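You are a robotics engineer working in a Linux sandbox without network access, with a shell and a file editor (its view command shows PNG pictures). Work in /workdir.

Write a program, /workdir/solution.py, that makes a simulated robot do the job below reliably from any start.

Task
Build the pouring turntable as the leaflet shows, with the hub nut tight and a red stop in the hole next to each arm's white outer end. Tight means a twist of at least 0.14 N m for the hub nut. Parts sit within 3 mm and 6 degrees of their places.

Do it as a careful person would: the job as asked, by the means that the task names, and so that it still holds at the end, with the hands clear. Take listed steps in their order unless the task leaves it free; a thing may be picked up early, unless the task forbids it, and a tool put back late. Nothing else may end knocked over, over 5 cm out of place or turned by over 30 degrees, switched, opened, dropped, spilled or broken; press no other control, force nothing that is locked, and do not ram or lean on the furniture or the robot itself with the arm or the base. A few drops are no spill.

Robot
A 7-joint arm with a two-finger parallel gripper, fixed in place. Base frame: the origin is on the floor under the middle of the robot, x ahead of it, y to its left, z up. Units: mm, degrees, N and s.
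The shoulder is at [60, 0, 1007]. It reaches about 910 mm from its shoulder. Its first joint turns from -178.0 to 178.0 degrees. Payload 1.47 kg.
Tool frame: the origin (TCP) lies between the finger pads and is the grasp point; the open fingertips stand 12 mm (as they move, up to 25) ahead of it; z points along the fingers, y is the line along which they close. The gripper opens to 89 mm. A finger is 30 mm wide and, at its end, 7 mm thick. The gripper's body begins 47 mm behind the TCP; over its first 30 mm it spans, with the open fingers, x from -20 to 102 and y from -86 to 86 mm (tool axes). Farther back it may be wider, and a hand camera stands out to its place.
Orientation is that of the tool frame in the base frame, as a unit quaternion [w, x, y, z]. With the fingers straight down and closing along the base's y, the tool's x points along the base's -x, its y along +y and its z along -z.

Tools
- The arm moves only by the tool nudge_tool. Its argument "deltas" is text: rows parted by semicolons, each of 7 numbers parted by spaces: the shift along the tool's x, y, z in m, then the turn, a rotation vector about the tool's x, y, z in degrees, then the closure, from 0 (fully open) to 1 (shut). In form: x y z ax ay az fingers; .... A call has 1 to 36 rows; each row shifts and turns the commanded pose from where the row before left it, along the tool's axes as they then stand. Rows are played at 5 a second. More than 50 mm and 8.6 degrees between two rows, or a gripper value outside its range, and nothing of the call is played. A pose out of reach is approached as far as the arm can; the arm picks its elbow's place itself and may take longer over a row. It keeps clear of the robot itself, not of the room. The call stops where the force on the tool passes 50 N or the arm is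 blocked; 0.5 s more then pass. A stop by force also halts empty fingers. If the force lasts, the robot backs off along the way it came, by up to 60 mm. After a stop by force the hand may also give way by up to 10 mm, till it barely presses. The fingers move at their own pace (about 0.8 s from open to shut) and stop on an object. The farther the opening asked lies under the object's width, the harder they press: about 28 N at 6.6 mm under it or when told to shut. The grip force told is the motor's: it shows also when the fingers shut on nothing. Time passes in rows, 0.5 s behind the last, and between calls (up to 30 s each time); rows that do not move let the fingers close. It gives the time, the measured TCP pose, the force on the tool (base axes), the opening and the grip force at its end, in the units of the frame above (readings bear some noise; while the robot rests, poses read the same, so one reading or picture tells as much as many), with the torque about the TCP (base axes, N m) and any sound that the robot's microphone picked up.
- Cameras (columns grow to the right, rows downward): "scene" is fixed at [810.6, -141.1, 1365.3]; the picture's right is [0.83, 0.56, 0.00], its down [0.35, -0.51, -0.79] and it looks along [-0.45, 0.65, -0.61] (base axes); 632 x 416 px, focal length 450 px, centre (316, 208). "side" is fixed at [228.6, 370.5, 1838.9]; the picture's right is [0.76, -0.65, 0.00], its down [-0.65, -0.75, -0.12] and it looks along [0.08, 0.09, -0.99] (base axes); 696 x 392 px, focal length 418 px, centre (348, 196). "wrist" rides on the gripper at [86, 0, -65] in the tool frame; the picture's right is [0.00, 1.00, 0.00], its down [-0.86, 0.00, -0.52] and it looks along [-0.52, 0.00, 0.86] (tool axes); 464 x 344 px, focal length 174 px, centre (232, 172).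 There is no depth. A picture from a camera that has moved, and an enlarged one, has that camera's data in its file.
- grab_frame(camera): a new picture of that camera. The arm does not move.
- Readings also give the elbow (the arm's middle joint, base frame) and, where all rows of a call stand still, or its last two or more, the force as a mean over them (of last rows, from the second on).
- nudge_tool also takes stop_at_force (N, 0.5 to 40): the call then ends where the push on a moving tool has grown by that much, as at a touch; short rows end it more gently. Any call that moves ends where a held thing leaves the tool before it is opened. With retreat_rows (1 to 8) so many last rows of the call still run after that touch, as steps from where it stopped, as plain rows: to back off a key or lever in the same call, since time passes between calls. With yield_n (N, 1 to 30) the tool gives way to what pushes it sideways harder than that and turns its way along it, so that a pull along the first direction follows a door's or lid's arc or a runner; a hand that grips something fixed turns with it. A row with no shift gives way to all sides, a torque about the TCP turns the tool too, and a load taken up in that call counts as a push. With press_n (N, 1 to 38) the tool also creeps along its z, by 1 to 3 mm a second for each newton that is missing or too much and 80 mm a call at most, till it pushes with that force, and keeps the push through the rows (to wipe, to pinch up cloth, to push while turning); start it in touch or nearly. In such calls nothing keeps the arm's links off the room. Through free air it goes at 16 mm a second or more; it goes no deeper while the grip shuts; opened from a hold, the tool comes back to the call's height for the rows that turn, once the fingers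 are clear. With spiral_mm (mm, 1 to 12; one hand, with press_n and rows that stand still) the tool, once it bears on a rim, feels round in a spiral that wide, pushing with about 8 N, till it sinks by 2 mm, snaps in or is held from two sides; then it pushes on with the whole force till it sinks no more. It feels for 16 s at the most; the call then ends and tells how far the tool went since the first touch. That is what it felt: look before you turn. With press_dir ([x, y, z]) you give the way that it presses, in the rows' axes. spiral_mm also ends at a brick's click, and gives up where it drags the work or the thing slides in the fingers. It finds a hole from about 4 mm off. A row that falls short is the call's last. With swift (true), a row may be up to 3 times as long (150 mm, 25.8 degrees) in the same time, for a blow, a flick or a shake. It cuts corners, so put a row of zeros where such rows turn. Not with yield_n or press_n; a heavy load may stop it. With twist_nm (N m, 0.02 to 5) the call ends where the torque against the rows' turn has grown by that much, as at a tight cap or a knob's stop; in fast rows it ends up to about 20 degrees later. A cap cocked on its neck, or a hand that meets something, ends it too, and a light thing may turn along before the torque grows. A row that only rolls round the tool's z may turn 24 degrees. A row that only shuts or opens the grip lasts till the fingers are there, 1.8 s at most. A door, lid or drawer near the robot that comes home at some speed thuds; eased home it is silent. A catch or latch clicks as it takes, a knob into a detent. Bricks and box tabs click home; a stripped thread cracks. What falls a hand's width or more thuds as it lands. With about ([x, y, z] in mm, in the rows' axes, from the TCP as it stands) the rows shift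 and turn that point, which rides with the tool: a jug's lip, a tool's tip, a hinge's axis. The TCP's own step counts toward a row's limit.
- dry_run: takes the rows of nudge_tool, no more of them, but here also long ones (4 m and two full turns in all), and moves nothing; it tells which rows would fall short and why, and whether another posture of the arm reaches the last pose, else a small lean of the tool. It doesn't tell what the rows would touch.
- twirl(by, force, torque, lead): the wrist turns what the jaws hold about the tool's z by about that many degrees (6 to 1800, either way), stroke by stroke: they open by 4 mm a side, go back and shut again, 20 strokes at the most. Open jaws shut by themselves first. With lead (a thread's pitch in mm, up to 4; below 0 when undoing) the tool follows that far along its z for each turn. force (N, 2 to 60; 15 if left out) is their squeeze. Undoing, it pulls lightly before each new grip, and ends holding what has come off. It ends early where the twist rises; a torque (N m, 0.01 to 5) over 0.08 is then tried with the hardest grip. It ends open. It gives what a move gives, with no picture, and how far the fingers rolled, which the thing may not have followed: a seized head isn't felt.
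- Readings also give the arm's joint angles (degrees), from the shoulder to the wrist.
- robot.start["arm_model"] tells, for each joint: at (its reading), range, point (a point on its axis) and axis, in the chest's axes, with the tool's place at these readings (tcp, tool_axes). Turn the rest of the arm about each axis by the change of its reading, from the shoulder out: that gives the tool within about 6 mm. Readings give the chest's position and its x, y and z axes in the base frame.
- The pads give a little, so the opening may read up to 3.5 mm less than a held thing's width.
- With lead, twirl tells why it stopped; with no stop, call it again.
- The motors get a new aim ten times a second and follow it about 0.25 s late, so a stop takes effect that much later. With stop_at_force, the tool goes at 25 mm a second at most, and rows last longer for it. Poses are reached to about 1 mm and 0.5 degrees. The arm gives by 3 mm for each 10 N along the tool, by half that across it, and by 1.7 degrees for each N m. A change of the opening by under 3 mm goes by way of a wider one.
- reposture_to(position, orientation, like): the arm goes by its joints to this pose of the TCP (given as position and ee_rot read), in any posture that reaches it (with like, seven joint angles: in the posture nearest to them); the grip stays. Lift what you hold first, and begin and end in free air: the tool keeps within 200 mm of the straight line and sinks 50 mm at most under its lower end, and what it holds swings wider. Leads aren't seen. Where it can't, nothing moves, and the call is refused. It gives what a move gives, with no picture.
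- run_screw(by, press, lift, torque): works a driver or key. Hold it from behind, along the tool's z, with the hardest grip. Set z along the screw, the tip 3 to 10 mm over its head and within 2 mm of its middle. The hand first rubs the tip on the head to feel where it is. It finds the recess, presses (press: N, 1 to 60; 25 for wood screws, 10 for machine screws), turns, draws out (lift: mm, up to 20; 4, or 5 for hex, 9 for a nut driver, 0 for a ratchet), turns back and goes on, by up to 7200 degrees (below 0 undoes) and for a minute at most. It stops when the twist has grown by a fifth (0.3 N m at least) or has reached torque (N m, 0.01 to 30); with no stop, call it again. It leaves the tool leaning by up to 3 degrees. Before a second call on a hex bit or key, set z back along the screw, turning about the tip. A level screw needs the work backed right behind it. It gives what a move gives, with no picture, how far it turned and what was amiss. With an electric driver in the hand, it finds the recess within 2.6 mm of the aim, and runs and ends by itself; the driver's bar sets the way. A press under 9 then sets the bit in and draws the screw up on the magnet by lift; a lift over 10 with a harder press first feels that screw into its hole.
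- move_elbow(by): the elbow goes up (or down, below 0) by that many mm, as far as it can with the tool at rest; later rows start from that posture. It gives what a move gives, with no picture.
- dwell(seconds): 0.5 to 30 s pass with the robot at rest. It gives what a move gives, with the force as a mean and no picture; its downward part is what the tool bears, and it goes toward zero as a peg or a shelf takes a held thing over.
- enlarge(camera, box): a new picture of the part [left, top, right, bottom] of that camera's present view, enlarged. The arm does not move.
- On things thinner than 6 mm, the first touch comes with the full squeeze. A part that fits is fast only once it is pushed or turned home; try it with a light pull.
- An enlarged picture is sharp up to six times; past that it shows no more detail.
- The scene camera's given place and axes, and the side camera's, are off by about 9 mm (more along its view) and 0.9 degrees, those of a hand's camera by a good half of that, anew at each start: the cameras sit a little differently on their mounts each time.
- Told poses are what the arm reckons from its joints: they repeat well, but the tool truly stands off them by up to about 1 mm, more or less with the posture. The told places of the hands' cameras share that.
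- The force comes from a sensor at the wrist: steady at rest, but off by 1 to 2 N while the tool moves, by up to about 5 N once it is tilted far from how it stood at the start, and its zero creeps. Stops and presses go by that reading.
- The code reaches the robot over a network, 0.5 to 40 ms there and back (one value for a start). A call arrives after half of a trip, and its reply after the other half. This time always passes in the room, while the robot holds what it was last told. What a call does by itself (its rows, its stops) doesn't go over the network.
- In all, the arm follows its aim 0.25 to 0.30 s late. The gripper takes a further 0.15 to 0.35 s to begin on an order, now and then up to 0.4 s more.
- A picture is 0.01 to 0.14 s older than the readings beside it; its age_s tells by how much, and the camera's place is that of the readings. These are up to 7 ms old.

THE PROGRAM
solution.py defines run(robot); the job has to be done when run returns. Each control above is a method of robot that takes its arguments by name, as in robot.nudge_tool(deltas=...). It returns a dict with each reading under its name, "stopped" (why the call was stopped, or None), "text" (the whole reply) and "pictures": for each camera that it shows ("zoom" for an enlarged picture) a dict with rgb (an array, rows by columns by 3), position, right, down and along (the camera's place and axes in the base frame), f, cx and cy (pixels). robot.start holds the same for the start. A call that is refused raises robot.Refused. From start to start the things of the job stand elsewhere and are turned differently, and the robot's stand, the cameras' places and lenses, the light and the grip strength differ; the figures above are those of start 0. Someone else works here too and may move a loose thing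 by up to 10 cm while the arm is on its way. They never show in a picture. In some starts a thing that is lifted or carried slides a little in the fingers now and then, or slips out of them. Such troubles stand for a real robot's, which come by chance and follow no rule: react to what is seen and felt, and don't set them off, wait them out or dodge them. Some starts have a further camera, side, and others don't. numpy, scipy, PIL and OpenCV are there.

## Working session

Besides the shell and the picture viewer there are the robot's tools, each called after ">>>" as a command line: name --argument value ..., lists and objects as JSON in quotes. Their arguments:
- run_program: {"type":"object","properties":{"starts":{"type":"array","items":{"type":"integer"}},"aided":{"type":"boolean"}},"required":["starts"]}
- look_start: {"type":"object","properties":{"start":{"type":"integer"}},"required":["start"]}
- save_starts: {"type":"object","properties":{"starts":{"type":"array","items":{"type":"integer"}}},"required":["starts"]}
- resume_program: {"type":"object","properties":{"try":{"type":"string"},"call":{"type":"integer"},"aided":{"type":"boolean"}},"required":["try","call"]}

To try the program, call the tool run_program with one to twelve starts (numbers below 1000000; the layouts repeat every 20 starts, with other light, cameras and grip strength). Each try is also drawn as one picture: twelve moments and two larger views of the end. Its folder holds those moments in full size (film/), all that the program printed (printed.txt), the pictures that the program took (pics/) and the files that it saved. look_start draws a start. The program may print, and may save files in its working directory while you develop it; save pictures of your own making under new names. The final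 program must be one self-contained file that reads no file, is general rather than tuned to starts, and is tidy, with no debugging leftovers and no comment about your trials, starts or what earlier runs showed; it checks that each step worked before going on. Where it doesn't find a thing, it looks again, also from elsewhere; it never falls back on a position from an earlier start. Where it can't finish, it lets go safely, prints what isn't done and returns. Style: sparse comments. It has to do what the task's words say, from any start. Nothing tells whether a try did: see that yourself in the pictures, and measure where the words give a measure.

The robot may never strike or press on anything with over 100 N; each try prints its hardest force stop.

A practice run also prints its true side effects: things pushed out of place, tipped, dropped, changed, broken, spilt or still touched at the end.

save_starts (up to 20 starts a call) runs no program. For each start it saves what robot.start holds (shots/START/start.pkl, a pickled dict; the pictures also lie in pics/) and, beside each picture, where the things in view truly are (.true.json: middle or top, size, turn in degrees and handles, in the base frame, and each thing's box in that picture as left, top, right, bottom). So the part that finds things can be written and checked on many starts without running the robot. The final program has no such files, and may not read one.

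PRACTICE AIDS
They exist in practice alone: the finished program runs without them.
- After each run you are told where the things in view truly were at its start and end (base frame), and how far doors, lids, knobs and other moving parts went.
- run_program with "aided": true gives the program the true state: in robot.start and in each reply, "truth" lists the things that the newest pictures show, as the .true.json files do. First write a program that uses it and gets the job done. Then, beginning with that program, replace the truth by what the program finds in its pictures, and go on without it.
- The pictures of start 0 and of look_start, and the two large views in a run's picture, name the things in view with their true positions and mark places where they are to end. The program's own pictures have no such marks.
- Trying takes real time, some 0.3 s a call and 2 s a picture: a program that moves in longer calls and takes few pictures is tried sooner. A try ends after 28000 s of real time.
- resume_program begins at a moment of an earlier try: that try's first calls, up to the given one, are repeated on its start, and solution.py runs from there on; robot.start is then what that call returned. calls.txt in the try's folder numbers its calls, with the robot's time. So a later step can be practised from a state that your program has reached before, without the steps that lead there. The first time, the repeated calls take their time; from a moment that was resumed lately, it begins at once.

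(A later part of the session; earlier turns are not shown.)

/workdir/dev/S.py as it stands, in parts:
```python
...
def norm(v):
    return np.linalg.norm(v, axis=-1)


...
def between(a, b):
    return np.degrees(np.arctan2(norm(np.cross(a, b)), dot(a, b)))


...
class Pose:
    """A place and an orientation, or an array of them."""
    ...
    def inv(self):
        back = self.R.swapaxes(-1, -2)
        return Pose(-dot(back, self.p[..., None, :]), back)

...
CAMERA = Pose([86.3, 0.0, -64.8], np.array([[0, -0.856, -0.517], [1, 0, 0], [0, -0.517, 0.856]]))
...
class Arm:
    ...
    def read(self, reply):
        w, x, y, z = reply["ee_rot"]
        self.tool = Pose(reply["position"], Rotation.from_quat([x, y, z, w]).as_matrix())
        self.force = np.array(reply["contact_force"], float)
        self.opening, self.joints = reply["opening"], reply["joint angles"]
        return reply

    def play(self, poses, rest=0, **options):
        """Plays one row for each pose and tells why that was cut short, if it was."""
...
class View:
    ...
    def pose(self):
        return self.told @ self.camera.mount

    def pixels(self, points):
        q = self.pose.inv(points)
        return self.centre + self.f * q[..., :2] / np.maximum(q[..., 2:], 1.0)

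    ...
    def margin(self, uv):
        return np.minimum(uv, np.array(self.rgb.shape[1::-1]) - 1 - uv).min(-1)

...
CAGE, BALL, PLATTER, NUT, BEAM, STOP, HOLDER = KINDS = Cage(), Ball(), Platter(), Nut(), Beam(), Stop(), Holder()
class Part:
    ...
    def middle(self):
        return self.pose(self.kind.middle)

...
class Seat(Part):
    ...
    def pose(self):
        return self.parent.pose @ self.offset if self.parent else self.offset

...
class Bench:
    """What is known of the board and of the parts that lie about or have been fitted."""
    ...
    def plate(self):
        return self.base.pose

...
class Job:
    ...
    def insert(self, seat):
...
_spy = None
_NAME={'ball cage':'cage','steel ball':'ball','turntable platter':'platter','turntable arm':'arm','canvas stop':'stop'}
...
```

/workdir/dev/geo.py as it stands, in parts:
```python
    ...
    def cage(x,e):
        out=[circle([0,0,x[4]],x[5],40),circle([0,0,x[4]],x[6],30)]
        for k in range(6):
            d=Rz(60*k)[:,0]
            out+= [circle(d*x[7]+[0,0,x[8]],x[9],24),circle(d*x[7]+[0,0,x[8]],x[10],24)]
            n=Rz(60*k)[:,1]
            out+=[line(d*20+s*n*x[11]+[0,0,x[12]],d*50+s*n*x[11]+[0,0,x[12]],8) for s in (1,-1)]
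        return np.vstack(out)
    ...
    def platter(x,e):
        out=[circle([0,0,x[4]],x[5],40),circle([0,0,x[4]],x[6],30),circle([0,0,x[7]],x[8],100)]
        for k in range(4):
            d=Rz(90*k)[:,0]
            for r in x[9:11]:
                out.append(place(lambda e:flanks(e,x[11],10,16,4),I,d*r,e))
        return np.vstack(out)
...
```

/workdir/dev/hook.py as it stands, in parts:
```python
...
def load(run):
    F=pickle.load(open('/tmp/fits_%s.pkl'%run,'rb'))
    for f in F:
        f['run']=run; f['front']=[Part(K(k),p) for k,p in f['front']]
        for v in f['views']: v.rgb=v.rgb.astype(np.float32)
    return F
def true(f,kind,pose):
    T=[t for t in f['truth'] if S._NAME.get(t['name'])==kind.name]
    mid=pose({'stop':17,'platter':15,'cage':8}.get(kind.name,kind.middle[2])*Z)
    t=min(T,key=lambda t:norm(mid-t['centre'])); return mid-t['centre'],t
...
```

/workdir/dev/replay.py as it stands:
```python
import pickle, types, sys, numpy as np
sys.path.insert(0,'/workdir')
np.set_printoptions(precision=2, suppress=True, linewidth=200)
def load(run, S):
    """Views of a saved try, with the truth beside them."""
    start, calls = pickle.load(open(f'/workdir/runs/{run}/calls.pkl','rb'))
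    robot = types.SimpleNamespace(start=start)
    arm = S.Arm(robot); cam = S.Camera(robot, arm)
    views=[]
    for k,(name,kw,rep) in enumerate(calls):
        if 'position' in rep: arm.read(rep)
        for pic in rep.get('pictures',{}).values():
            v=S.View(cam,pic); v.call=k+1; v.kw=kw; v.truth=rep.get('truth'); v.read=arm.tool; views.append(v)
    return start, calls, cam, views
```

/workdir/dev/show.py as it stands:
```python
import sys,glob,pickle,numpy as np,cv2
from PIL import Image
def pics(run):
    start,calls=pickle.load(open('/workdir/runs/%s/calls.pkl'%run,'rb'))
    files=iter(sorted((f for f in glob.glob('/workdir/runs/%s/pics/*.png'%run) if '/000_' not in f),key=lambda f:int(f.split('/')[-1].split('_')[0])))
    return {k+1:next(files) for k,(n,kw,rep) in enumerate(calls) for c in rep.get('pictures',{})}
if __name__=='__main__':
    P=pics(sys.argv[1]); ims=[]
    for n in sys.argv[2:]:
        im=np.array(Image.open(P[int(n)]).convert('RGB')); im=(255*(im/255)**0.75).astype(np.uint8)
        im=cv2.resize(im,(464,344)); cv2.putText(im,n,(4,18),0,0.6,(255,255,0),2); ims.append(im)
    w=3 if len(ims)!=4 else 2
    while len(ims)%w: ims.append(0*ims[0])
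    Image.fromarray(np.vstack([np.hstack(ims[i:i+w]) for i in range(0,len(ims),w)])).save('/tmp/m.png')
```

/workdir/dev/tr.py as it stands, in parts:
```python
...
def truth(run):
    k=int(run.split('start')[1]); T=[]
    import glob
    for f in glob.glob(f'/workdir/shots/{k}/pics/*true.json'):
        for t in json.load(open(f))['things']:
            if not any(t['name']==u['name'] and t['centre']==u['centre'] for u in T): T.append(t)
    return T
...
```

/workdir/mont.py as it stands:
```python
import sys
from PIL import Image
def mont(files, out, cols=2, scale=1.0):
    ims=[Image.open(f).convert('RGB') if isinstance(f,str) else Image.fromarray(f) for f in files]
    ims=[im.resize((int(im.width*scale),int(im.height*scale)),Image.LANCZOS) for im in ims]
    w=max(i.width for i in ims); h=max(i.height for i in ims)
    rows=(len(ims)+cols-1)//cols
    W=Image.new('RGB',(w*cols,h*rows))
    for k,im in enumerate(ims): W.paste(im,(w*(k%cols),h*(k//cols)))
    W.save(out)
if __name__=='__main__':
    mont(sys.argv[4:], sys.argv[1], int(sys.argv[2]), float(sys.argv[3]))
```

View /tmp/m.png

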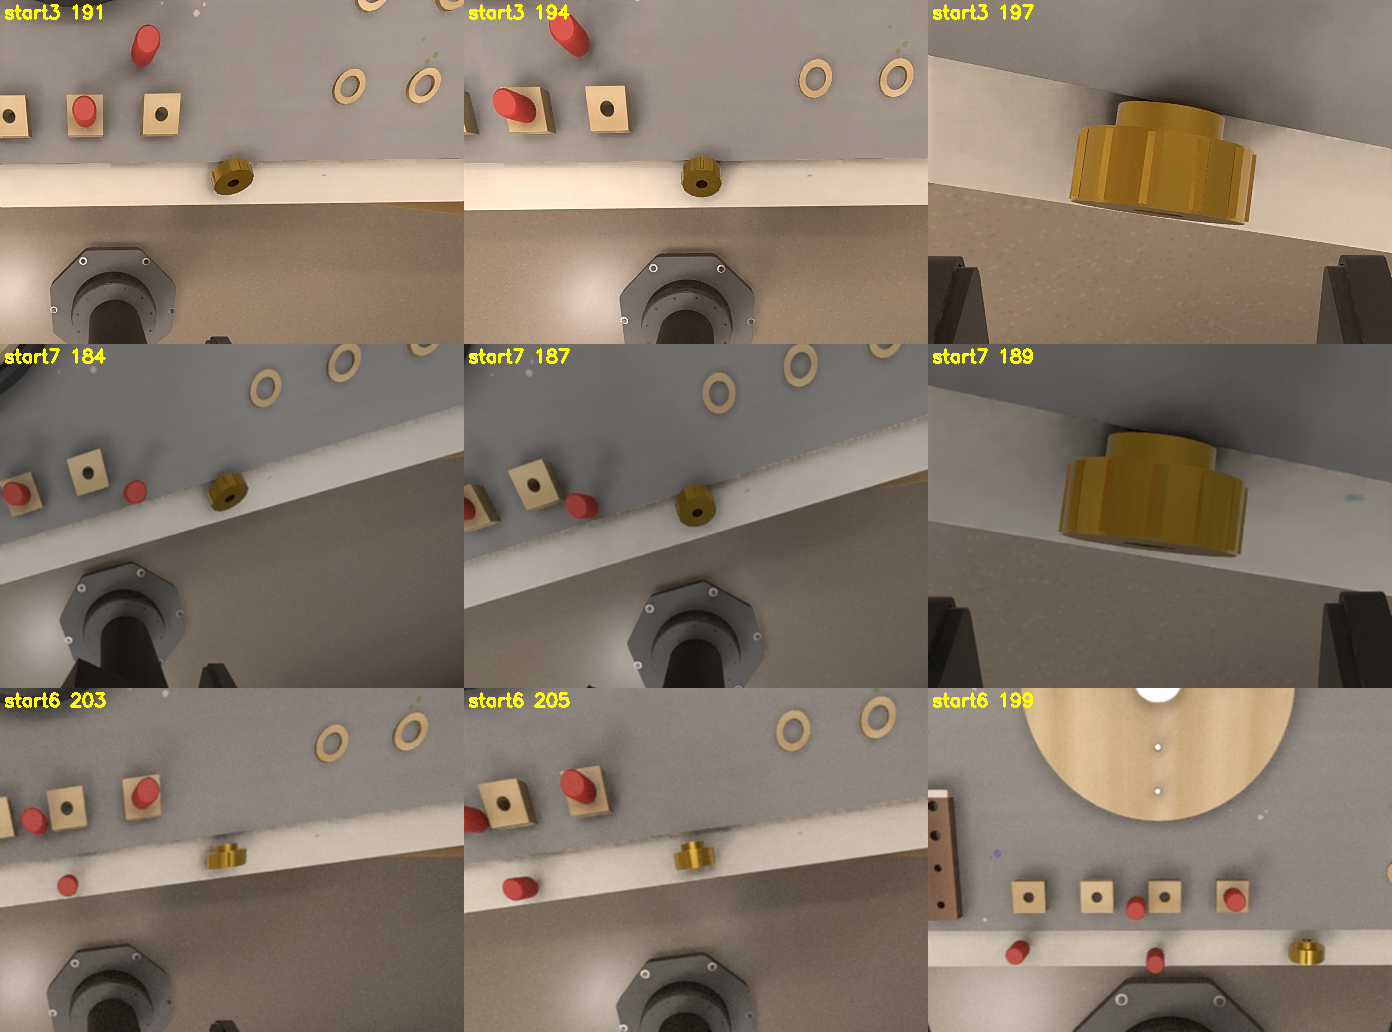

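```bash
cd /workdir/dev; python3 - <<'E'
import pickle,json,glob,numpy as np
start,calls=pickle.load(open('/workdir/runs/013_start3/calls.pkl','rb'))
print(sorted({t['name'] for n,k,r in calls for t in r.get('truth',[])}))
print([(j['range']) for j in start['arm_model']['joints']] if 'joints' in start['arm_model'] else start['arm_model'])
for s in range(20):
    for f in sorted(glob.glob('/workdir/shots/%d/pics/*.true.json'%s))[:1]:
        J=json.load(open(f))
        if s==0: print(J.keys(), {k:v for k,v in J.items() if k!='things'})
E
cat ../runs/013_start3/printed.txt | tail -30 | cut -c1-250; cat prep.py; ls ../runs
```

```text
['ball cage', 'canvas stop', 'steel ball', 'turntable arm', 'turntable platter']
{'at': [31.77, 1.46, 4.59, 108.55, -0.1, 70.0, -143.67], 'range': [[-175.0, 175.0], [-116.0, 118.0], [-175.0, 175.0], [-3.0, 181.0], [-175.0, 175.0], [-95.0, 178.0], [-175.0, 175.0]], 'point': [[60.0, 0.0, 0.0], [60.0, 0.0, 0.0], [66.4, 3.9, 292.9], [108.6, 35.1, 291.6], [389.1, 241.7, 247.2], [389.1, 241.7, 247.2], [450.2, 286.8, 150.2]], 'axis': [[0.0, 0.0, 1.0], [-0.5266, 0.8501, 0.0], [0.0217, 0.0134, 0.9997], [-0.593, 0.8052, 0.002], [0.7562, 0.5578, -0.3421], [-0.5934, 0.8049, 0.0004], [-0.0003, 0.0003, -1.0]], 'slides': [False, False, False, False, False, False, False], 'tcp': [450.1, 286.9, 0.4], 'tool_axes': [[-1.0, -0.0012, 0.0003], [-0.0012, 1.0, 0.0003], [-0.0003, 0.0003, -1.0]]}
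dict_keys(['time_s', 'things']) {'time_s': 0.0}
Not done: the hub nut has moved

from replay import *
import S
from S import *
from tr import truth, D
from mont import mont
NAME={'ball cage':'cage','steel ball':'ball','turntable platter':'platter','turntable arm':'arm','canvas stop':'stop'}
def each():
    for run in [r for r in D if len(sys.argv)<2 or r.split('start')[1] in sys.argv[1:]]:
        start,calls,cam,V=load(run,S)
        b,s=calibrate(cam,[V[1],V[8],V[10],V[12]],[V[9],V[13]],find_base(V[0],761)[0])
        yield run,V,b,find_board(V[0],b),truth(run)
002_start0
003_start0
004_start0
005_start13
005_start6
005_start8
006_start0
006_start1
006_start11
006_start12
006_start15
006_start16
006_start18
006_start19
006_start2
006_start3
006_start7
006_start9
007_start0
008_start2
008_start8
009_start2
010_start1
010_start16
010_start2
010_start8
011_start1
011_start16
011_start2
011_start8
012_start1
012_start16
012_start2
012_start8
013_start0
013_start10
013_start3
013_start4
013_start5
013_start6
013_start7
013_start9
```

```bash
cd /workdir/dev; grep -n -B7 -A12 "left the tool" ../runs/013_start10/log.txt | grep -v elbow | cut -c1-190 | head -30; echo; awk '$1>=118 && $1<=172' ../runs/013_start4/log.txt | grep -v -E "elbow|track|inhand|lower" | cut -c1-210;  awk '$1>=338' ../runs/013_start4/log.txt | grep -v -E "elbow|track|inhand|lower" | cut -c1-210
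```

```text
136-273  515 track platter 0.89 [ 0.3 -0.3 -0.2] -0.02 yaw_err 0.3 <pic 273>
137-273  515   sits arm 0.98 [ 0.1 -0.1 -0. ] 0.41 <pic 273>
139-278  522 inspect arm:98(e3) [ 13.1 698.2 743. ]
140-278  522 plan arm 1.01 37 [ 0.  -0.  23.4] 8.00 [606.3  -2.   50.5  14.2]
141-280  524 pregrasp arm 0.99 [-0.1  0.5 -0.2] [ 0.2 -0.2  0. ] <pic 280>
142-283  529 gripped 24.00 [-0.9 -0.2  1.1]
143:285  533   stopped nudge_tool stopped in row 12: the held thing left the tool; the commanded pose is now the measured one
144:285  533 TROUBLE a move was cut short: stopped in row 12: the held thing left the tool; the commanded pose is now the measured one
145-290  539 inspect stop:91(e2) stop:87(e2) stop:90(e2) stop:90(e2) [314.9 463.9 743. ]
146-297  542 survey arm:97(e3) stop:87(e2) stop:88(e3) stop:74(e12 t37/0) stop:89(e2)
147-301  547 inspect arm:99(e2) stop:86(e2) [150.2 581.3 743. ]
148-301  547 plan arm 0.74 37 [ 0.   0.  21.9] 0.00 [530.5   0.8  46.6  11. ]
149-303  549 pregrasp arm 1.00 [ 0.3  0.5 -0.2] [ 0.2 -0.4 -0. ] <pic 303>
150-306  554 gripped 24.00 [-0.5  0.2  0.9]
151-309  558 inhand arm 0.99 [-1.1 -0.1  0.5] [-0.3 -0.5  0.1] <pic 309>
152-310  558 track platter 0.91 [-0.3  0.1 -0.2] 0.14 yaw_err 0.4 <pic 310>
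153-312  561 lower [-0.9 -0.1 -0.1] [-0.5 -0.2  1.5] stopped in row 7: the force on
154-315  565 track platter 0.95 [-0.6 -0.  -0.4] -0.20 yaw_err 0.2 <pic 315>
155-315  565   sits arm 0.94 [-0.2 -0.2 -0.3] 0.38 <pic 315>
156-319  574 track platter 0.80 [ 0.3 -0.  -0.4] 0.15 yaw_err 0.4 <pic 317>

124  158 inspect ball:64(e1) ball:81(e10) [491.3 128.6 741.9]
124  158 plan ball 0.56 32 [ 0.  0. 19.] 0.00 [374.3   0.   30.5 -18.5]
127  162 pregrasp ball 0.93 [ 0.  -0.7 -0. ] [-0.  0.  0.] <pic 127>
130  166 TROUBLE the fingers met something by the ball
135  171 inspect ball:66(e1) ball:64(e1 t0/5) [491.3 129.  741.9]
135  171 plan ball 0.57 32 [ 0.  0. 19.] 0.00 [374.    0.   30.5  41.4]
138  176 pregrasp ball 0.88 [ 0.3  0.3 -0. ] [-0.  0.  0.] <pic 138>
141  180 gripped 18.80 [0.3 0.2 0.1]
155  197 inspect ball:69(e10 t0/5) [469.7 154.4 741.9]
155  197 TROUBLE there is no grasp on the ball
160  203 inspect stop:88(e2) stop:90(e1) [277.8 270.  741.9]
160  203 TROUBLE the ball is no longer there
164  207 inspect ball:62(e10 t0/5) [469.3 153.7 741.9]
164  207 TROUBLE there is no grasp on the ball
169  211 inspect ball:72(e2 t0/5) [469.6 153.7 741.9]
169  211 plan ball 0.56 32 [ 0.  0. 19.] 0.00 [362.1   0.   29.6  -4.5]
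171  214 pregrasp ball 0.95 [ 0.3  0.  -0. ] [-0.  0. -0.] <pic 171>
339  618   sits stop 0.76 [-0.7  1.6 -1.7] 0.58 <pic 339>
344  625 inspect stop:86(e2) stop:84(e2) stop:88(e2) [314.  359.7 741.9]
344  625 plan stop 0.35 29 [10.  0. 19.] 10.00 [392.5 -12.8  42.7 -37.6]
347  630 pregrasp stop 0.26 [0.7 0.3 0.1] [ 0.8 -0.3  0.4] <pic 347>
347  630 TROUBLE the stop has moved
353  636 inspect stop:82(e2) stop:89(e2) stop:89(e2) [203.2 415.4 741.9]
353  636 plan stop 0.23 29 [10.  -0.  17.5] 0.00 [355.7   1.2  31.1  25.3]
355  639 pregrasp stop 0.93 [ 0.6 -0.1 -0.2] [-0.1 -0.4  0. ] <pic 355>
358  644 gripped 16.00 [-0.4 -0.5  0.1]
362  648   parent arm 0.96 [-0.4 -0.3 -0.1] 0.55 <pic 362>
367  654   sits stop 0.85 [-0.3 -0.5 -1.4] 0.28 <pic 367>
371  658 inspect stop:88(e2) stop:82(e1) [313.9 359.8 741.9]
371  658 plan stop 0.34 29 [10.  0. 19.] 10.00 [393.1 -12.5  42.9 -38. ]
373  662 pregrasp stop 0.23 [-0.3  0.9 -0.1] [ 1.8  1.5 -0.1] <pic 373>
373  662 TROUBLE the stop has moved
```

```bash
cd /workdir/dev; awk '$1>=56 && $1<=66 || $1>=118 && $1<=160' ../runs/013_start5/log.txt | grep -v -E "elbow|track|inhand|lower" | cut -c1-230; cat tl.py cl.py
```

```text
 59   74   ring 0 9.00
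 64   84   ring 41 0.63
 64   84 audit xx.x..............
123  161 inspect hub :86(t1 z0) [378.2 266.8 742. ]
123  161 TROUBLE the ball is no longer there
127  166 inspect ball:67(e2) stop:81(e2) stop:90(e3) [202.6 415.3 742. ]
127  166 TROUBLE the ball is no longer there
131  170 inspect ball:65(e2) hub :84(t0 z0) stop:78(e2) stop:88(e2) [296.1 382.4 742. ]
131  170 plan ball 0.56 32 [ 0.  0. 19.] 0.00 [373.8   0.   30.5   3.1]
133  173 pregrasp ball 0.95 [-0.5 -0.3 -0. ] [-0.  0.  0.] <pic 133>
136  178 gripped 18.90 [0.1 0.2 0.3]
152  190 survey ball:81(e2) plat:94(e2) hub :85(t1 z0) arm:99(e2) arm:97(e2) arm:99(e2) arm:96(e3) stop:87(e2) stop:75(e16 t40/0) stop:88(e2) stop:83(e2)
156  196 inspect hub :86(t1 z0) [379.3 267.7 742. ]
156  196 TROUBLE the ball is no longer there
import sys,pickle,numpy as np
start,calls=pickle.load(open('/workdir/runs/%s/calls.pkl'%sys.argv[1],'rb'))
a,b=int(sys.argv[2]),int(sys.argv[3]); names=sys.argv[4:]
for k,(n,kw,rep) in list(enumerate(calls,1))[a-1:b]:
    T=[t for t in rep.get('truth',[]) if any(m in t['name'] for m in names)] if rep.get('pictures') else []
    if T: print(k,rep.get('clock'),' | '.join('%s %s y%s t%s'%(t['name'].split()[-1],t['centre'],t.get('turn',t.get('yaw')),t['tilt']) for t in T))
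import sys,pickle,numpy as np,re
np.set_printoptions(precision=1,suppress=True,linewidth=200)
start,calls=pickle.load(open('/workdir/runs/%s/calls.pkl'%sys.argv[1],'rb'))
a,b=int(sys.argv[2]),int(sys.argv[3])
for k,(n,kw,rep) in list(enumerate(calls,1))[a-1:b]:
    if 'position' not in rep: continue
    D=np.array([[float(v) for v in r.split()] for r in kw['deltas'].split(';')]) if 'deltas' in kw else np.zeros((0,7))
    extra=[l for l in rep['text'].split('\n') if not re.match(r'(clock|position|ee_rot|contact_force|mean force|ft_torque|opening|finger_force|joint angles|elbow|chest|joints allow)',l)]
    print(k,rep['clock'],n[:5],len(D),D[:,:3].sum(0)*1000,D[:,3:6].sum(0),{k:v for k,v in kw.items() if k not in('deltas','press_dir')},rep['position'],'F',rep['contact_force'],rep['opening'],[round(j) for j in rep['joint angles']],' '.join(extra)[:260])
```

```bash
cd /workdir/dev; python3 tl.py 013_start4 118 172 ball | cut -c1-330; python3 cl.py 013_start4 128 130 | cut -c1-330;  python3 tl.py 013_start4 344 347 stop; python3 show.py 013_start4 122 124 127 155 344 347
```

```text
119 None cage [389.0, 488.0, 769.0] y-125.0 t0 | ball [429.0, 545.0, 770.0] y-80.0 t0 | ball [322.0, 495.0, 770.0] y-85.0 t8 | ball [360.0, 549.0, 770.0] y-82.0 t1 | ball [491.0, 129.0, 750.0] y-137.0 t0 | ball [457.0, 482.0, 770.0] y-151.0 t179 | ball [469.0, 156.0, 750.0] y141.0 t0
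121 None cage [389.0, 488.0, 769.0] y-125.0 t0 | ball [429.0, 545.0, 770.0] y-80.0 t0 | ball [322.0, 495.0, 770.0] y-85.0 t8 | ball [360.0, 549.0, 770.0] y-82.0 t1 | ball [491.0, 129.0, 750.0] y-137.0 t0 | ball [457.0, 482.0, 770.0] y-151.0 t179 | ball [469.0, 156.0, 750.0] y141.0 t0
124 None cage [389.0, 488.0, 769.0] y-125.0 t0 | ball [429.0, 545.0, 770.0] y-80.0 t0 | ball [322.0, 495.0, 770.0] y-85.0 t8 | ball [360.0, 549.0, 770.0] y-82.0 t1 | ball [491.0, 129.0, 750.0] y-137.0 t0 | ball [457.0, 482.0, 770.0] y-151.0 t179 | ball [469.0, 156.0, 750.0] y141.0 t0
127 None cage [389.0, 488.0, 769.0] y-125.0 t0 | ball [429.0, 545.0, 770.0] y-80.0 t0 | ball [322.0, 495.0, 770.0] y-85.0 t8 | ball [360.0, 549.0, 770.0] y-82.0 t1 | ball [491.0, 129.0, 750.0] y-137.0 t0 | ball [457.0, 482.0, 770.0] y-151.0 t179 | ball [469.0, 156.0, 750.0] y141.0 t0
133 None cage [389.0, 488.0, 769.0] y-125.0 t0 | ball [429.0, 545.0, 770.0] y-80.0 t0 | ball [322.0, 495.0, 770.0] y-85.0 t8 | ball [360.0, 549.0, 770.0] y-82.0 t1 | ball [491.0, 129.0, 750.0] y-137.0 t0 | ball [457.0, 482.0, 770.0] y-151.0 t179 | ball [470.0, 155.0, 750.0] y142.0 t5
135 None cage [389.0, 488.0, 769.0] y-125.0 t0 | ball [429.0, 545.0, 770.0] y-80.0 t0 | ball [322.0, 495.0, 770.0] y-85.0 t8 | ball [360.0, 549.0, 770.0] y-82.0 t1 | ball [491.0, 129.0, 750.0] y-137.0 t0 | ball [457.0, 482.0, 770.0] y-151.0 t179 | ball [470.0, 155.0, 750.0] y142.0 t5
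138 None cage [389.0, 488.0, 769.0] y-125.0 t0 | ball [429.0, 545.0, 770.0] y-80.0 t0 | ball [322.0, 495.0, 770.0] y-85.0 t8 | ball [360.0, 549.0, 770.0] y-82.0 t1 | ball [491.0, 129.0, 750.0] y-137.0 t0 | ball [457.0, 482.0, 770.0] y-151.0 t179 | ball [470.0, 155.0, 750.0] y142.0 t5
145 None cage [389.0, 488.0, 769.0] y-125.0 t0 | ball [429.0, 545.0, 770.0] y-80.0 t0 | ball [322.0, 495.0, 770.0] y-85.0 t8 | ball [360.0, 549.0, 770.0] y-82.0 t1 | ball [420.0, 427.0, 802.0] y-67.0 t0 | ball [457.0, 482.0, 770.0] y-151.0 t179 | ball [470.0, 155.0, 750.0] y142.0 t5
146 None cage [389.0, 488.0, 769.0] y-125.0 t0 | ball [429.0, 545.0, 770.0] y-80.0 t0 | ball [322.0, 495.0, 770.0] y-85.0 t8 | ball [360.0, 549.0, 770.0] y-82.0 t1 | ball [420.0, 427.0, 802.0] y-67.0 t0 | ball [457.0, 482.0, 770.0] y-151.0 t179 | ball [470.0, 155.0, 750.0] y142.0 t5
151 None cage [389.0, 488.0, 769.0] y-125.0 t0 | ball [429.0, 545.0, 770.0] y-80.0 t0 | ball [322.0, 495.0, 770.0] y-85.0 t8 | ball [360.0, 549.0, 770.0] y-82.0 t1 | ball [418.0, 427.0, 770.0] y-67.0 t1 | ball [457.0, 482.0, 770.0] y-151.0 t179 | ball [470.0, 155.0, 750.0] y142.0 t5
153 None cage [389.0, 488.0, 769.0] y-125.0 t0 | ball [429.0, 545.0, 770.0] y-80.0 t0 | ball [322.0, 495.0, 770.0] y-85.0 t8 | ball [360.0, 549.0, 770.0] y-82.0 t1 | ball [418.0, 427.0, 770.0] y-67.0 t1 | ball [457.0, 482.0, 770.0] y-151.0 t179 | ball [470.0, 155.0, 750.0] y142.0 t5
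155 None cage [389.0, 488.0, 769.0] y-125.0 t0 | ball [429.0, 545.0, 770.0] y-80.0 t0 | ball [322.0, 495.0, 770.0] y-85.0 t8 | ball [360.0, 549.0, 770.0] y-82.0 t1 | ball [418.0, 427.0, 770.0] y-67.0 t1 | ball [457.0, 482.0, 770.0] y-151.0 t179 | ball [470.0, 155.0, 750.0] y142.0 t5
158 None cage [389.0, 488.0, 769.0] y-125.0 t0 | ball [429.0, 545.0, 770.0] y-80.0 t0 | ball [322.0, 495.0, 770.0] y-85.0 t8 | ball [360.0, 549.0, 770.0] y-82.0 t1 | ball [418.0, 427.0, 770.0] y-67.0 t1 | ball [457.0, 482.0, 770.0] y-151.0 t179 | ball [470.0, 155.0, 750.0] y142.0 t5
160 None cage [389.0, 488.0, 769.0] y-125.0 t0 | ball [429.0, 545.0, 770.0] y-80.0 t0 | ball [322.0, 495.0, 770.0] y-85.0 t8 | ball [360.0, 549.0, 770.0] y-82.0 t1 | ball [418.0, 427.0, 770.0] y-67.0 t1 | ball [457.0, 482.0, 770.0] y-151.0 t179 | ball [470.0, 155.0, 750.0] y142.0 t5
162 None cage [389.0, 488.0, 769.0] y-125.0 t0 | ball [429.0, 545.0, 770.0] y-80.0 t0 | ball [322.0, 495.0, 770.0] y-85.0 t8 | ball [360.0, 549.0, 770.0] y-82.0 t1 | ball [418.0, 427.0, 770.0] y-67.0 t1 | ball [457.0, 482.0, 770.0] y-151.0 t179 | ball [470.0, 155.0, 750.0] y142.0 t5
164 None cage [389.0, 488.0, 769.0] y-125.0 t0 | ball [429.0, 545.0, 770.0] y-80.0 t0 | ball [322.0, 495.0, 770.0] y-85.0 t8 | ball [360.0, 549.0, 770.0] y-82.0 t1 | ball [418.0, 427.0, 770.0] y-67.0 t1 | ball [457.0, 482.0, 770.0] y-151.0 t179 | ball [470.0, 155.0, 750.0] y142.0 t5
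167 None cage [389.0, 488.0, 769.0] y-125.0 t0 | ball [429.0, 545.0, 770.0] y-80.0 t0 | ball [322.0, 495.0, 770.0] y-85.0 t8 | ball [360.0, 549.0, 770.0] y-82.0 t1 | ball [418.0, 427.0, 770.0] y-67.0 t1 | ball [457.0, 482.0, 770.0] y-151.0 t179 | ball [470.0, 155.0, 750.0] y142.0 t5
169 None cage [389.0, 488.0, 769.0] y-125.0 t0 | ball [429.0, 545.0, 770.0] y-80.0 t0 | ball [322.0, 495.0, 770.0] y-85.0 t8 | ball [360.0, 549.0, 770.0] y-82.0 t1 | ball [418.0, 427.0, 770.0] y-67.0 t1 | ball [457.0, 482.0, 770.0] y-151.0 t179 | ball [470.0, 155.0, 750.0] y142.0 t5
171 None cage [389.0, 488.0, 769.0] y-125.0 t0 | ball [429.0, 545.0, 770.0] y-80.0 t0 | ball [322.0, 495.0, 770.0] y-85.0 t8 | ball [360.0, 549.0, 770.0] y-82.0 t1 | ball [418.0, 427.0, 770.0] y-67.0 t1 | ball [457.0, 482.0, 770.0] y-151.0 t179 | ball [470.0, 155.0, 750.0] y142.0 t5
128 163.0 nudge 2 [-0.9 -0.6 11.4] [-0.2 -0.   0. ] {} [490.5, 129.4, 798.4] F [-0.1, 0.3, 0.3] 31.6 [37, 13, -20, 133, 7, 35, -24] 
129 165.4 nudge 9 [ 0.1  0.4 29.3] [ 0.2  0.1 -0.1] {'stop_at_force': 5} [492.9, 129.6, 775.0] F [0.4, 0.1, 1.2] 31.6 [35, 17, -18, 133, 11, 32, -26] stopped in row 9: the force on the tool changed by as much as was asked; the commanded pose now lies on the row's line, as far along as the tool got
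130 166.3 nudge 2 [ -1.9  -0.9 -34.1] [-0.3 -0.2 -0.1] {} [489.5, 129.1, 809.0] F [0.0, 0.2, 0.6] 31.6 [37, 11, -20, 133, 6, 36, -23] 
344 None stop [203.0, 417.0, 758.0] y-24.0 t0 | stop [477.0, 574.0, 807.0] y-73.0 t0 | stop [259.0, 329.0, 747.0] y-161.0 t0 | stop [314.0, 361.0, 758.0] y3.0 t0
347 None stop [203.0, 417.0, 758.0] y-24.0 t0 | stop [477.0, 574.0, 807.0] y-73.0 t0 | stop [259.0, 329.0, 747.0] y-161.0 t0 | stop [314.0, 361.0, 758.0] y3.0 t0Traceback (most recent call last):
  File "/workdir/dev/show.py", line 10, in <module>
    im=np.array(Image.open(P[int(n)]).convert('RGB')); im=(255*(im/255)**0.75).astype(np.uint8)
                           ~^^^^^^^^
KeyError: 122
```

View /tmp/m.png

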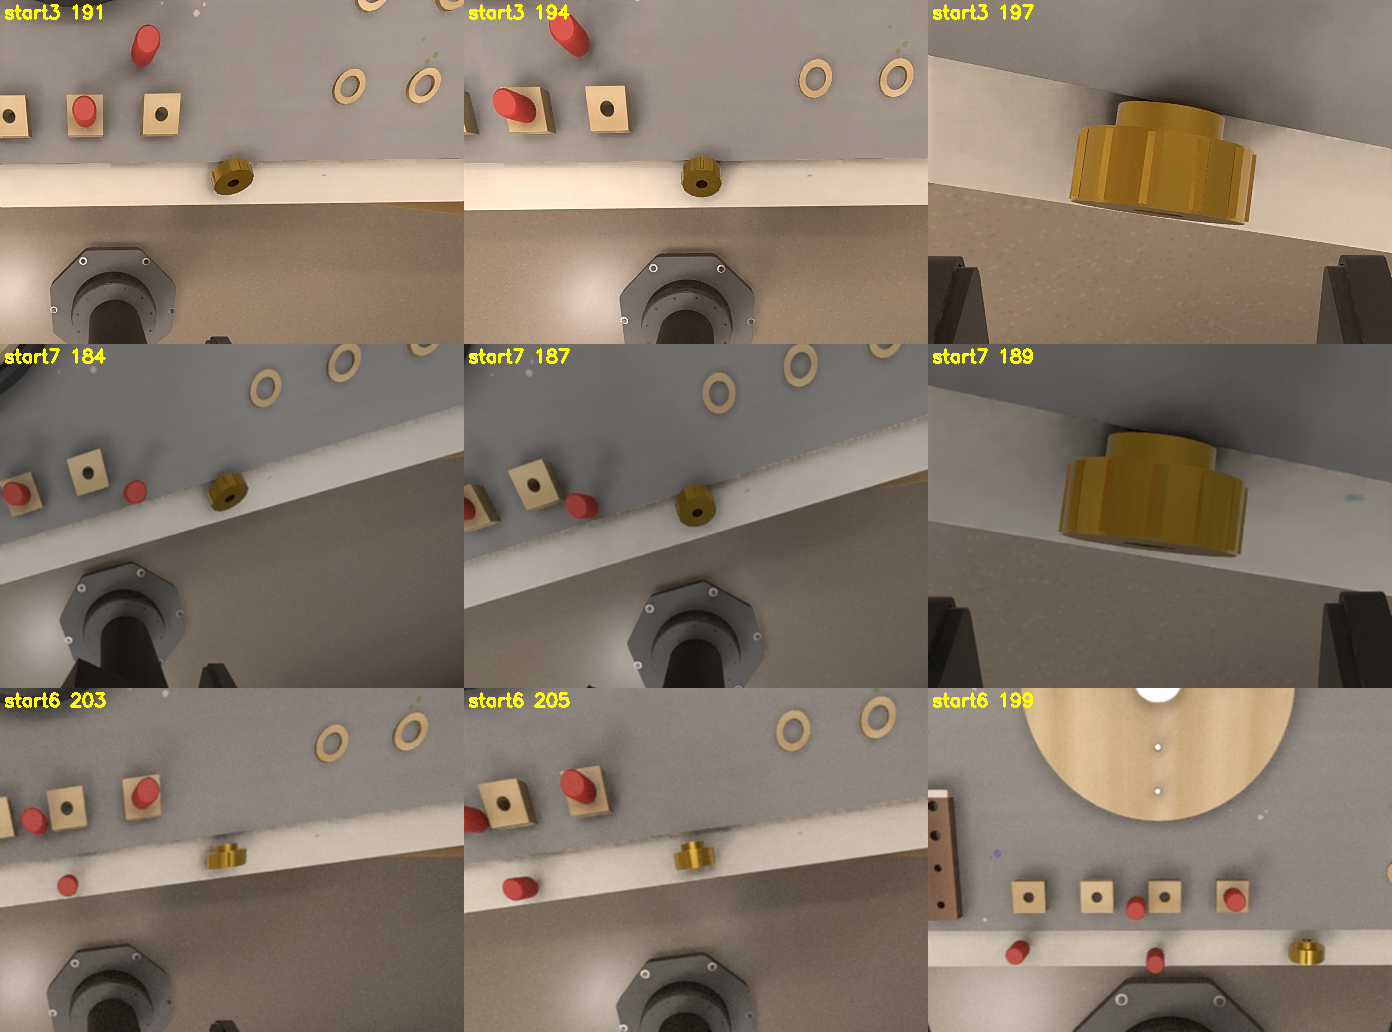

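```bash
cd /workdir/dev; python3 - <<'E'
s=open('show.py').read()
s=s.replace("    for n in sys.argv[2:]:\n","    for n in sys.argv[2:]:\n        if ':' in n: P=pics(n.split(':')[0]); n=n.split(':')[1]\n        n=str(max(k for k in P if k<=int(n)))\n")
open('show.py','w').write(s)
E
python3 show.py 013_start4 121 124 127 344 347 013_start5:123 && echo ok
```

```text
ok
```

View /tmp/m.png

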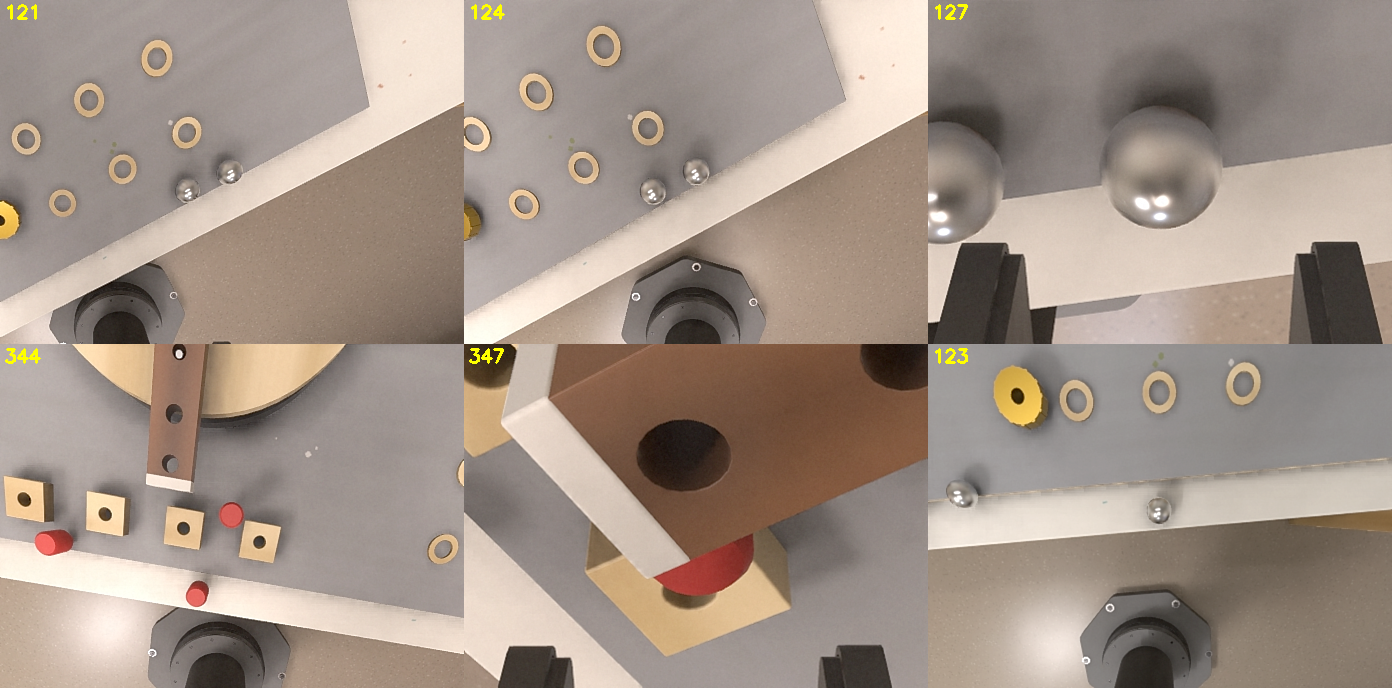

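```bash
cd /workdir/dev; cat hook.py | head -40; cp S.py S013.py; cat > hook2.py <<'E'
"""Pickles every scan of replayed tries: scans/RUN.pkl"""
import sys,pickle,os,numpy as np,off,S
os.makedirs('scans',exist_ok=True)
def pv(v): return dict(rgb=v.rgb.astype(np.uint8),told=(v.told.p,v.told.R),f=v.f,centre=v.centre,opening=v.opening,reading=(v.reading.p,v.reading.R),number=v.number)
def state(b): return dict(board=(b.board.p,b.board.R),base=(b.base.offset.p,b.base.offset.R),cage=(b.cage.offset.p,b.cage.offset.R),platter=(b.platter.offset.p,b.platter.offset.R),
    filled=[s.filled for s in b.seats],loose=[(p.kind.name,p.pose.p,p.pose.R,p.share) for p in b.loose],clutter=b.clutter)
scan=S.Bench.scan
for run in sys.argv[1:]:
    out=[]
    def hooked(self,tiles,others=(),centre=None,half=0.0):
        c=tiles[0].camera
        rec=dict(state=state(self),tiles=[pv(v) for v in tiles],others=[pv(v) for v in others],centre=centre,half=half,mount=(c.mount.p,c.mount.R),gain=c.gain.copy(),truth=S._spy.truth)
        scan(self,tiles,others,centre,half); rec['after']=state(self); out.append(rec)
    S.Bench.scan=hooked
    off.play(run,log='/tmp/off_%s.txt'%run)
    pickle.dump(out,open('scans/%s.pkl'%run,'wb')); print(run,len(out),flush=True)
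E
export OMP_NUM_THREADS=1 OPENBLAS_NUM_THREADS=1
(python3 hook2.py 013_start0 013_start3 013_start4 013_start5 012_start1 012_start2 2>&1 | grep -E "^01|Error") & (python3 hook2.py 013_start6 013_start7 013_start9 013_start10 012_start8 012_start16 2>&1 | grep -E "^01|Error"); wait; du -sh scans
```

```text
"""Replays tries offline and pickles every fit() made by chosen Job methods, with the truth at that moment."""
import sys,pickle,copy
from off import *
from S import *
def collect(run):
    out=[]; real=S.fit
    def spy(kind,guess,views,slack,axes=np.eye(3),spans=(4,2.5,1.5,0.8,0.5),front=()):
        r=real(kind,guess,views,slack,axes,spans,front)
        f=sys._getframe(1)
        while f.f_code.co_name.startswith('<'): f=f.f_back
        if f.f_code.co_name in('track','in_hand','find_parent','sits','take'):
            vs=[]
            for v in views:
                w=copy.copy(v); w.rgb=v.rgb.astype(np.uint8); w.camera=types.SimpleNamespace(mount=v.camera.mount,gain=v.camera.gain); vs.append(w)
            out.append(dict(who=f.f_code.co_name,kind=type(kind).__name__,arms=getattr(kind,'arms',None),guess=guess,views=vs,slack=slack,axes=axes,spans=spans,front=[(type(p.kind).__name__,p.pose) for p in front],pose=r[0],share=r[1],truth=S._spy.truth,n=len(S._spy.calls)))
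        return r
    S.fit=spy; play(run); S.fit=real
    pickle.dump(out,open('/tmp/fits_%s.pkl'%run,'wb'))
def K(name,arms=None): return Deck(arms) if name=='Deck' else getattr(S,name.upper())
def load(run):
    F=pickle.load(open('/tmp/fits_%s.pkl'%run,'rb'))
    for f in F:
        f['run']=run; f['front']=[Part(K(k),p) for k,p in f['front']]
        for v in f['views']: v.rgb=v.rgb.astype(np.float32)
    return F
def true(f,kind,pose):
    T=[t for t in f['truth'] if S._NAME.get(t['name'])==kind.name]
    mid=pose({'stop':17,'platter':15,'cage':8}.get(kind.name,kind.middle[2])*Z)
    t=min(T,key=lambda t:norm(mid-t['centre'])); return mid-t['centre'],t
if __name__=='__main__':
    for r in sys.argv[1:]: collect(r)
013_start6 22
013_start7 15
013_start9 28
013_start10 25
    if n!=name: raise RuntimeError('replay differs at %d: %s / %s'%(len(s.calls)+1,n,name))
RuntimeError: replay differs at 40: nudge_tool / move_elbow
012_start8 2
    if n!=name: raise RuntimeError('replay differs at %d: %s / %s'%(len(s.calls)+1,n,name))
RuntimeError: replay differs at 46: enlarge / nudge_tool
012_start16 2
013_start0 23
013_start3 15
013_start4 22
013_start5 34
    if n!=name: raise RuntimeError('replay differs at %d: %s / %s'%(len(s.calls)+1,n,name))
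RuntimeError: replay differs at 38: nudge_tool / move_elbow
012_start1 2
    if n!=name: raise RuntimeError('replay differs at %d: %s / %s'%(len(s.calls)+1,n,name))
RuntimeError: replay differs at 66: enlarge / nudge_tool
012_start2 4
229M	scans
```

```bash
cd /workdir/dev; cat > ev.py <<'E'
"""Re-runs saved scans with the present code and compares with the truth. ev.py [kinds=ball,stop] RUNPREFIX.."""
import sys,glob,pickle,types,time,numpy as np
sys.path.insert(0,'/workdir')
import S
from S import *
from mont import mont
from off import draw
S.note=lambda *a:None
KIND={k.name:k for k in KINDS}
def mkview(d,cam):
    v=View.__new__(View); v.camera=cam; v.rgb=d['rgb'].astype(np.float32); v.told=Pose(*d['told']); v.tool=v.told@CAMERA.inv
    v.f,v.centre,v.opening,v.reading,v.number=d['f'],d['centre'],d['opening'],Pose(*d['reading']),d['number']; return v
def mkbench(s):
    b=Bench(Pose(*s['board'])); b.base.offset=Pose(*s['base']); b.cage.offset=Pose(*s['cage']); b.platter.offset=Pose(*s['platter'])
    for seat,f in zip(b.seats,s['filled']): seat.filled=f
    b.loose=[Part(KIND[n],Pose(p,R),sh) for n,p,R,sh in s['loose']]; b.clutter=s['clutter']; return b
def scans(*prefixes):
    for f in sorted(g for a in prefixes for g in glob.glob('/workdir/dev/scans/%s*.pkl'%a)):
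        for r in pickle.load(open(f,'rb')):
            cam=types.SimpleNamespace(mount=Pose(*r['mount']),gain=r['gain'])
            r=types.SimpleNamespace(**r); r.run=f.split('/')[-1][:-4]
            r.tiles=[mkview(d,cam) for d in r.tiles]; r.others=[mkview(d,cam) for d in r.others]; r.bench=mkbench(r.state); r.n=r.tiles[-1].number
            yield r
def mid(p): return p.pose({'stop':17,'platter':15,'cage':8}.get(p.kind.name,p.kind.middle[2])*Z)
def compare(r,kinds):
    b=r.bench; old=list(b.loose); b.scan(r.tiles,r.others,r.centre,r.half); out=[]; n=0
    new=[p for p in b.loose if p not in old and p.kind.name in kinds and p.share>p.kind.least_share]
    T=[t for t in r.truth if S._NAME.get(t['name']) in kinds]
    for t in T:
        c=np.array(t['centre']); name=S._NAME[t['name']]
        if norm((c-b.plate.p)[:2])<(140 if c[2]>785 else 80 if c[2]>765 else 0): continue
        inside=r.centre is None or abs(b.board.inv(c)-b.board.inv(r.centre))[:2].max()<r.half-KIND[name].radius/2
        P=[p for p in new if p.kind.name==name and norm(mid(p)-c)<25]
        n+=inside
        if not P:
            if inside: out.append(('MISS',name,b.board.inv(c),c))
            continue
        p=min(P,key=lambda p:norm(mid(p)-c)); new.remove(p); e=norm(mid(p)-c); dt=0 if name=='ball' else abs(between(p.pose.axis,Z)-t['tilt'])
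        if inside and (e>(4 if r.others else 6) or dt>(7 if r.others else 15)): out.append(('err %.0f t%.0f/%d sh%.2f'%(e,between(p.pose.axis,Z),t['tilt'],p.share),name,b.board.inv(c),c))
    out+=[('FALSE %.2f'%p.share,p.kind.name,b.board.inv(p.middle),p.middle) for p in new if p.kind not in (NUT,HOLDER)]
    return n,out
if __name__=='__main__':
    kinds=sys.argv[1].split(','); S.KINDS=[k for k in KINDS if k.name in kinds]; total=0; t0=time.time(); crops=[]
    for r in scans(*sys.argv[2:]):
        n,out=compare(r,kinds); total+=n
        for what,name,q,c in out:
            print(r.run[4:],r.n,'insp' if r.others else 'surv',what,name,q.round())
            v=max(r.tiles,key=lambda v:v.margin(v.pixels(c))/v.f); u=v.pixels(c); h=32*v.f/norm(v.pose.p-c)
            im=cv2.warpAffine((255*(v.rgb/255)**.75).astype(np.uint8),np.array([[60/h,0,60-u[0]*60/h],[0,60/h,60-u[1]*60/h]]),(120,120),flags=cv2.INTER_CUBIC)
            cv2.putText(im,'%s %d %s'%(r.run[9:],r.n,what[:4]),(2,11),0,0.4,(255,255,0),1); crops.append(im)
    print(total,'things',len(crops),'faults %.0f s'%(time.time()-t0))
    if crops:
        crops=crops[:80]+[0*crops[0]]*(-len(crops[:80])%10); cv2.imwrite('/tmp/m.png',np.vstack([np.hstack(crops[i:i+10]) for i in range(0,len(crops),10)])[...,::-1])
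E
export OMP_NUM_THREADS=1 OPENBLAS_NUM_THREADS=1; python3 ev.py ball 01 > /tmp/e1.txt; tail -1 /tmp/e1.txt; grep -c FALSE /tmp/e1.txt; grep -v FALSE /tmp/e1.txt | head -30
```

```text
161 things 23 faults 9 s
6
start16 21 surv err 12 t0/0 sh0.82 ball [ 151. -200.   -2.]
start16 21 surv err 16 t0/0 sh0.79 ball [ 356. -190.    9.]
start2 20 surv err 16 t0/0 sh0.81 ball [ 335. -200.   -4.]
start2 25 insp err 9 t0/0 sh0.47 ball [ 306. -105.    7.]
start2 42 surv err 16 t0/0 sh0.81 ball [ 335. -200.   -4.]
start8 27 insp MISS ball [225.  76.   8.]
start0 22 surv err 13 t0/0 sh0.79 ball [ 211. -181.    9.]
start10 47 insp err 5 t0/0 sh0.44 ball [ 379. -204.   -4.]
start3 21 surv err 12 t0/0 sh0.83 ball [ 374. -180.    8.]
start4 20 surv err 13 t0/0 sh0.94 ball [ 291. -178.    8.]
start4 124 insp err 10 t0/0 sh0.82 ball [ 291. -177.    8.]
start4 155 insp err 10 t0/5 sh0.70 ball [ 292. -177.    8.]
start4 164 insp err 10 t0/5 sh0.62 ball [ 292. -177.    8.]
start5 21 surv err 11 t0/0 sh0.83 ball [ 110. -187.    8.]
start5 123 insp MISS ball [ 248. -211.   -3.]
start5 156 insp MISS ball [ 248. -211.   -3.]
start9 20 surv err 14 t0/0 sh0.81 ball [ 202. -201.   -3.]
161 things 23 faults 9 s
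```

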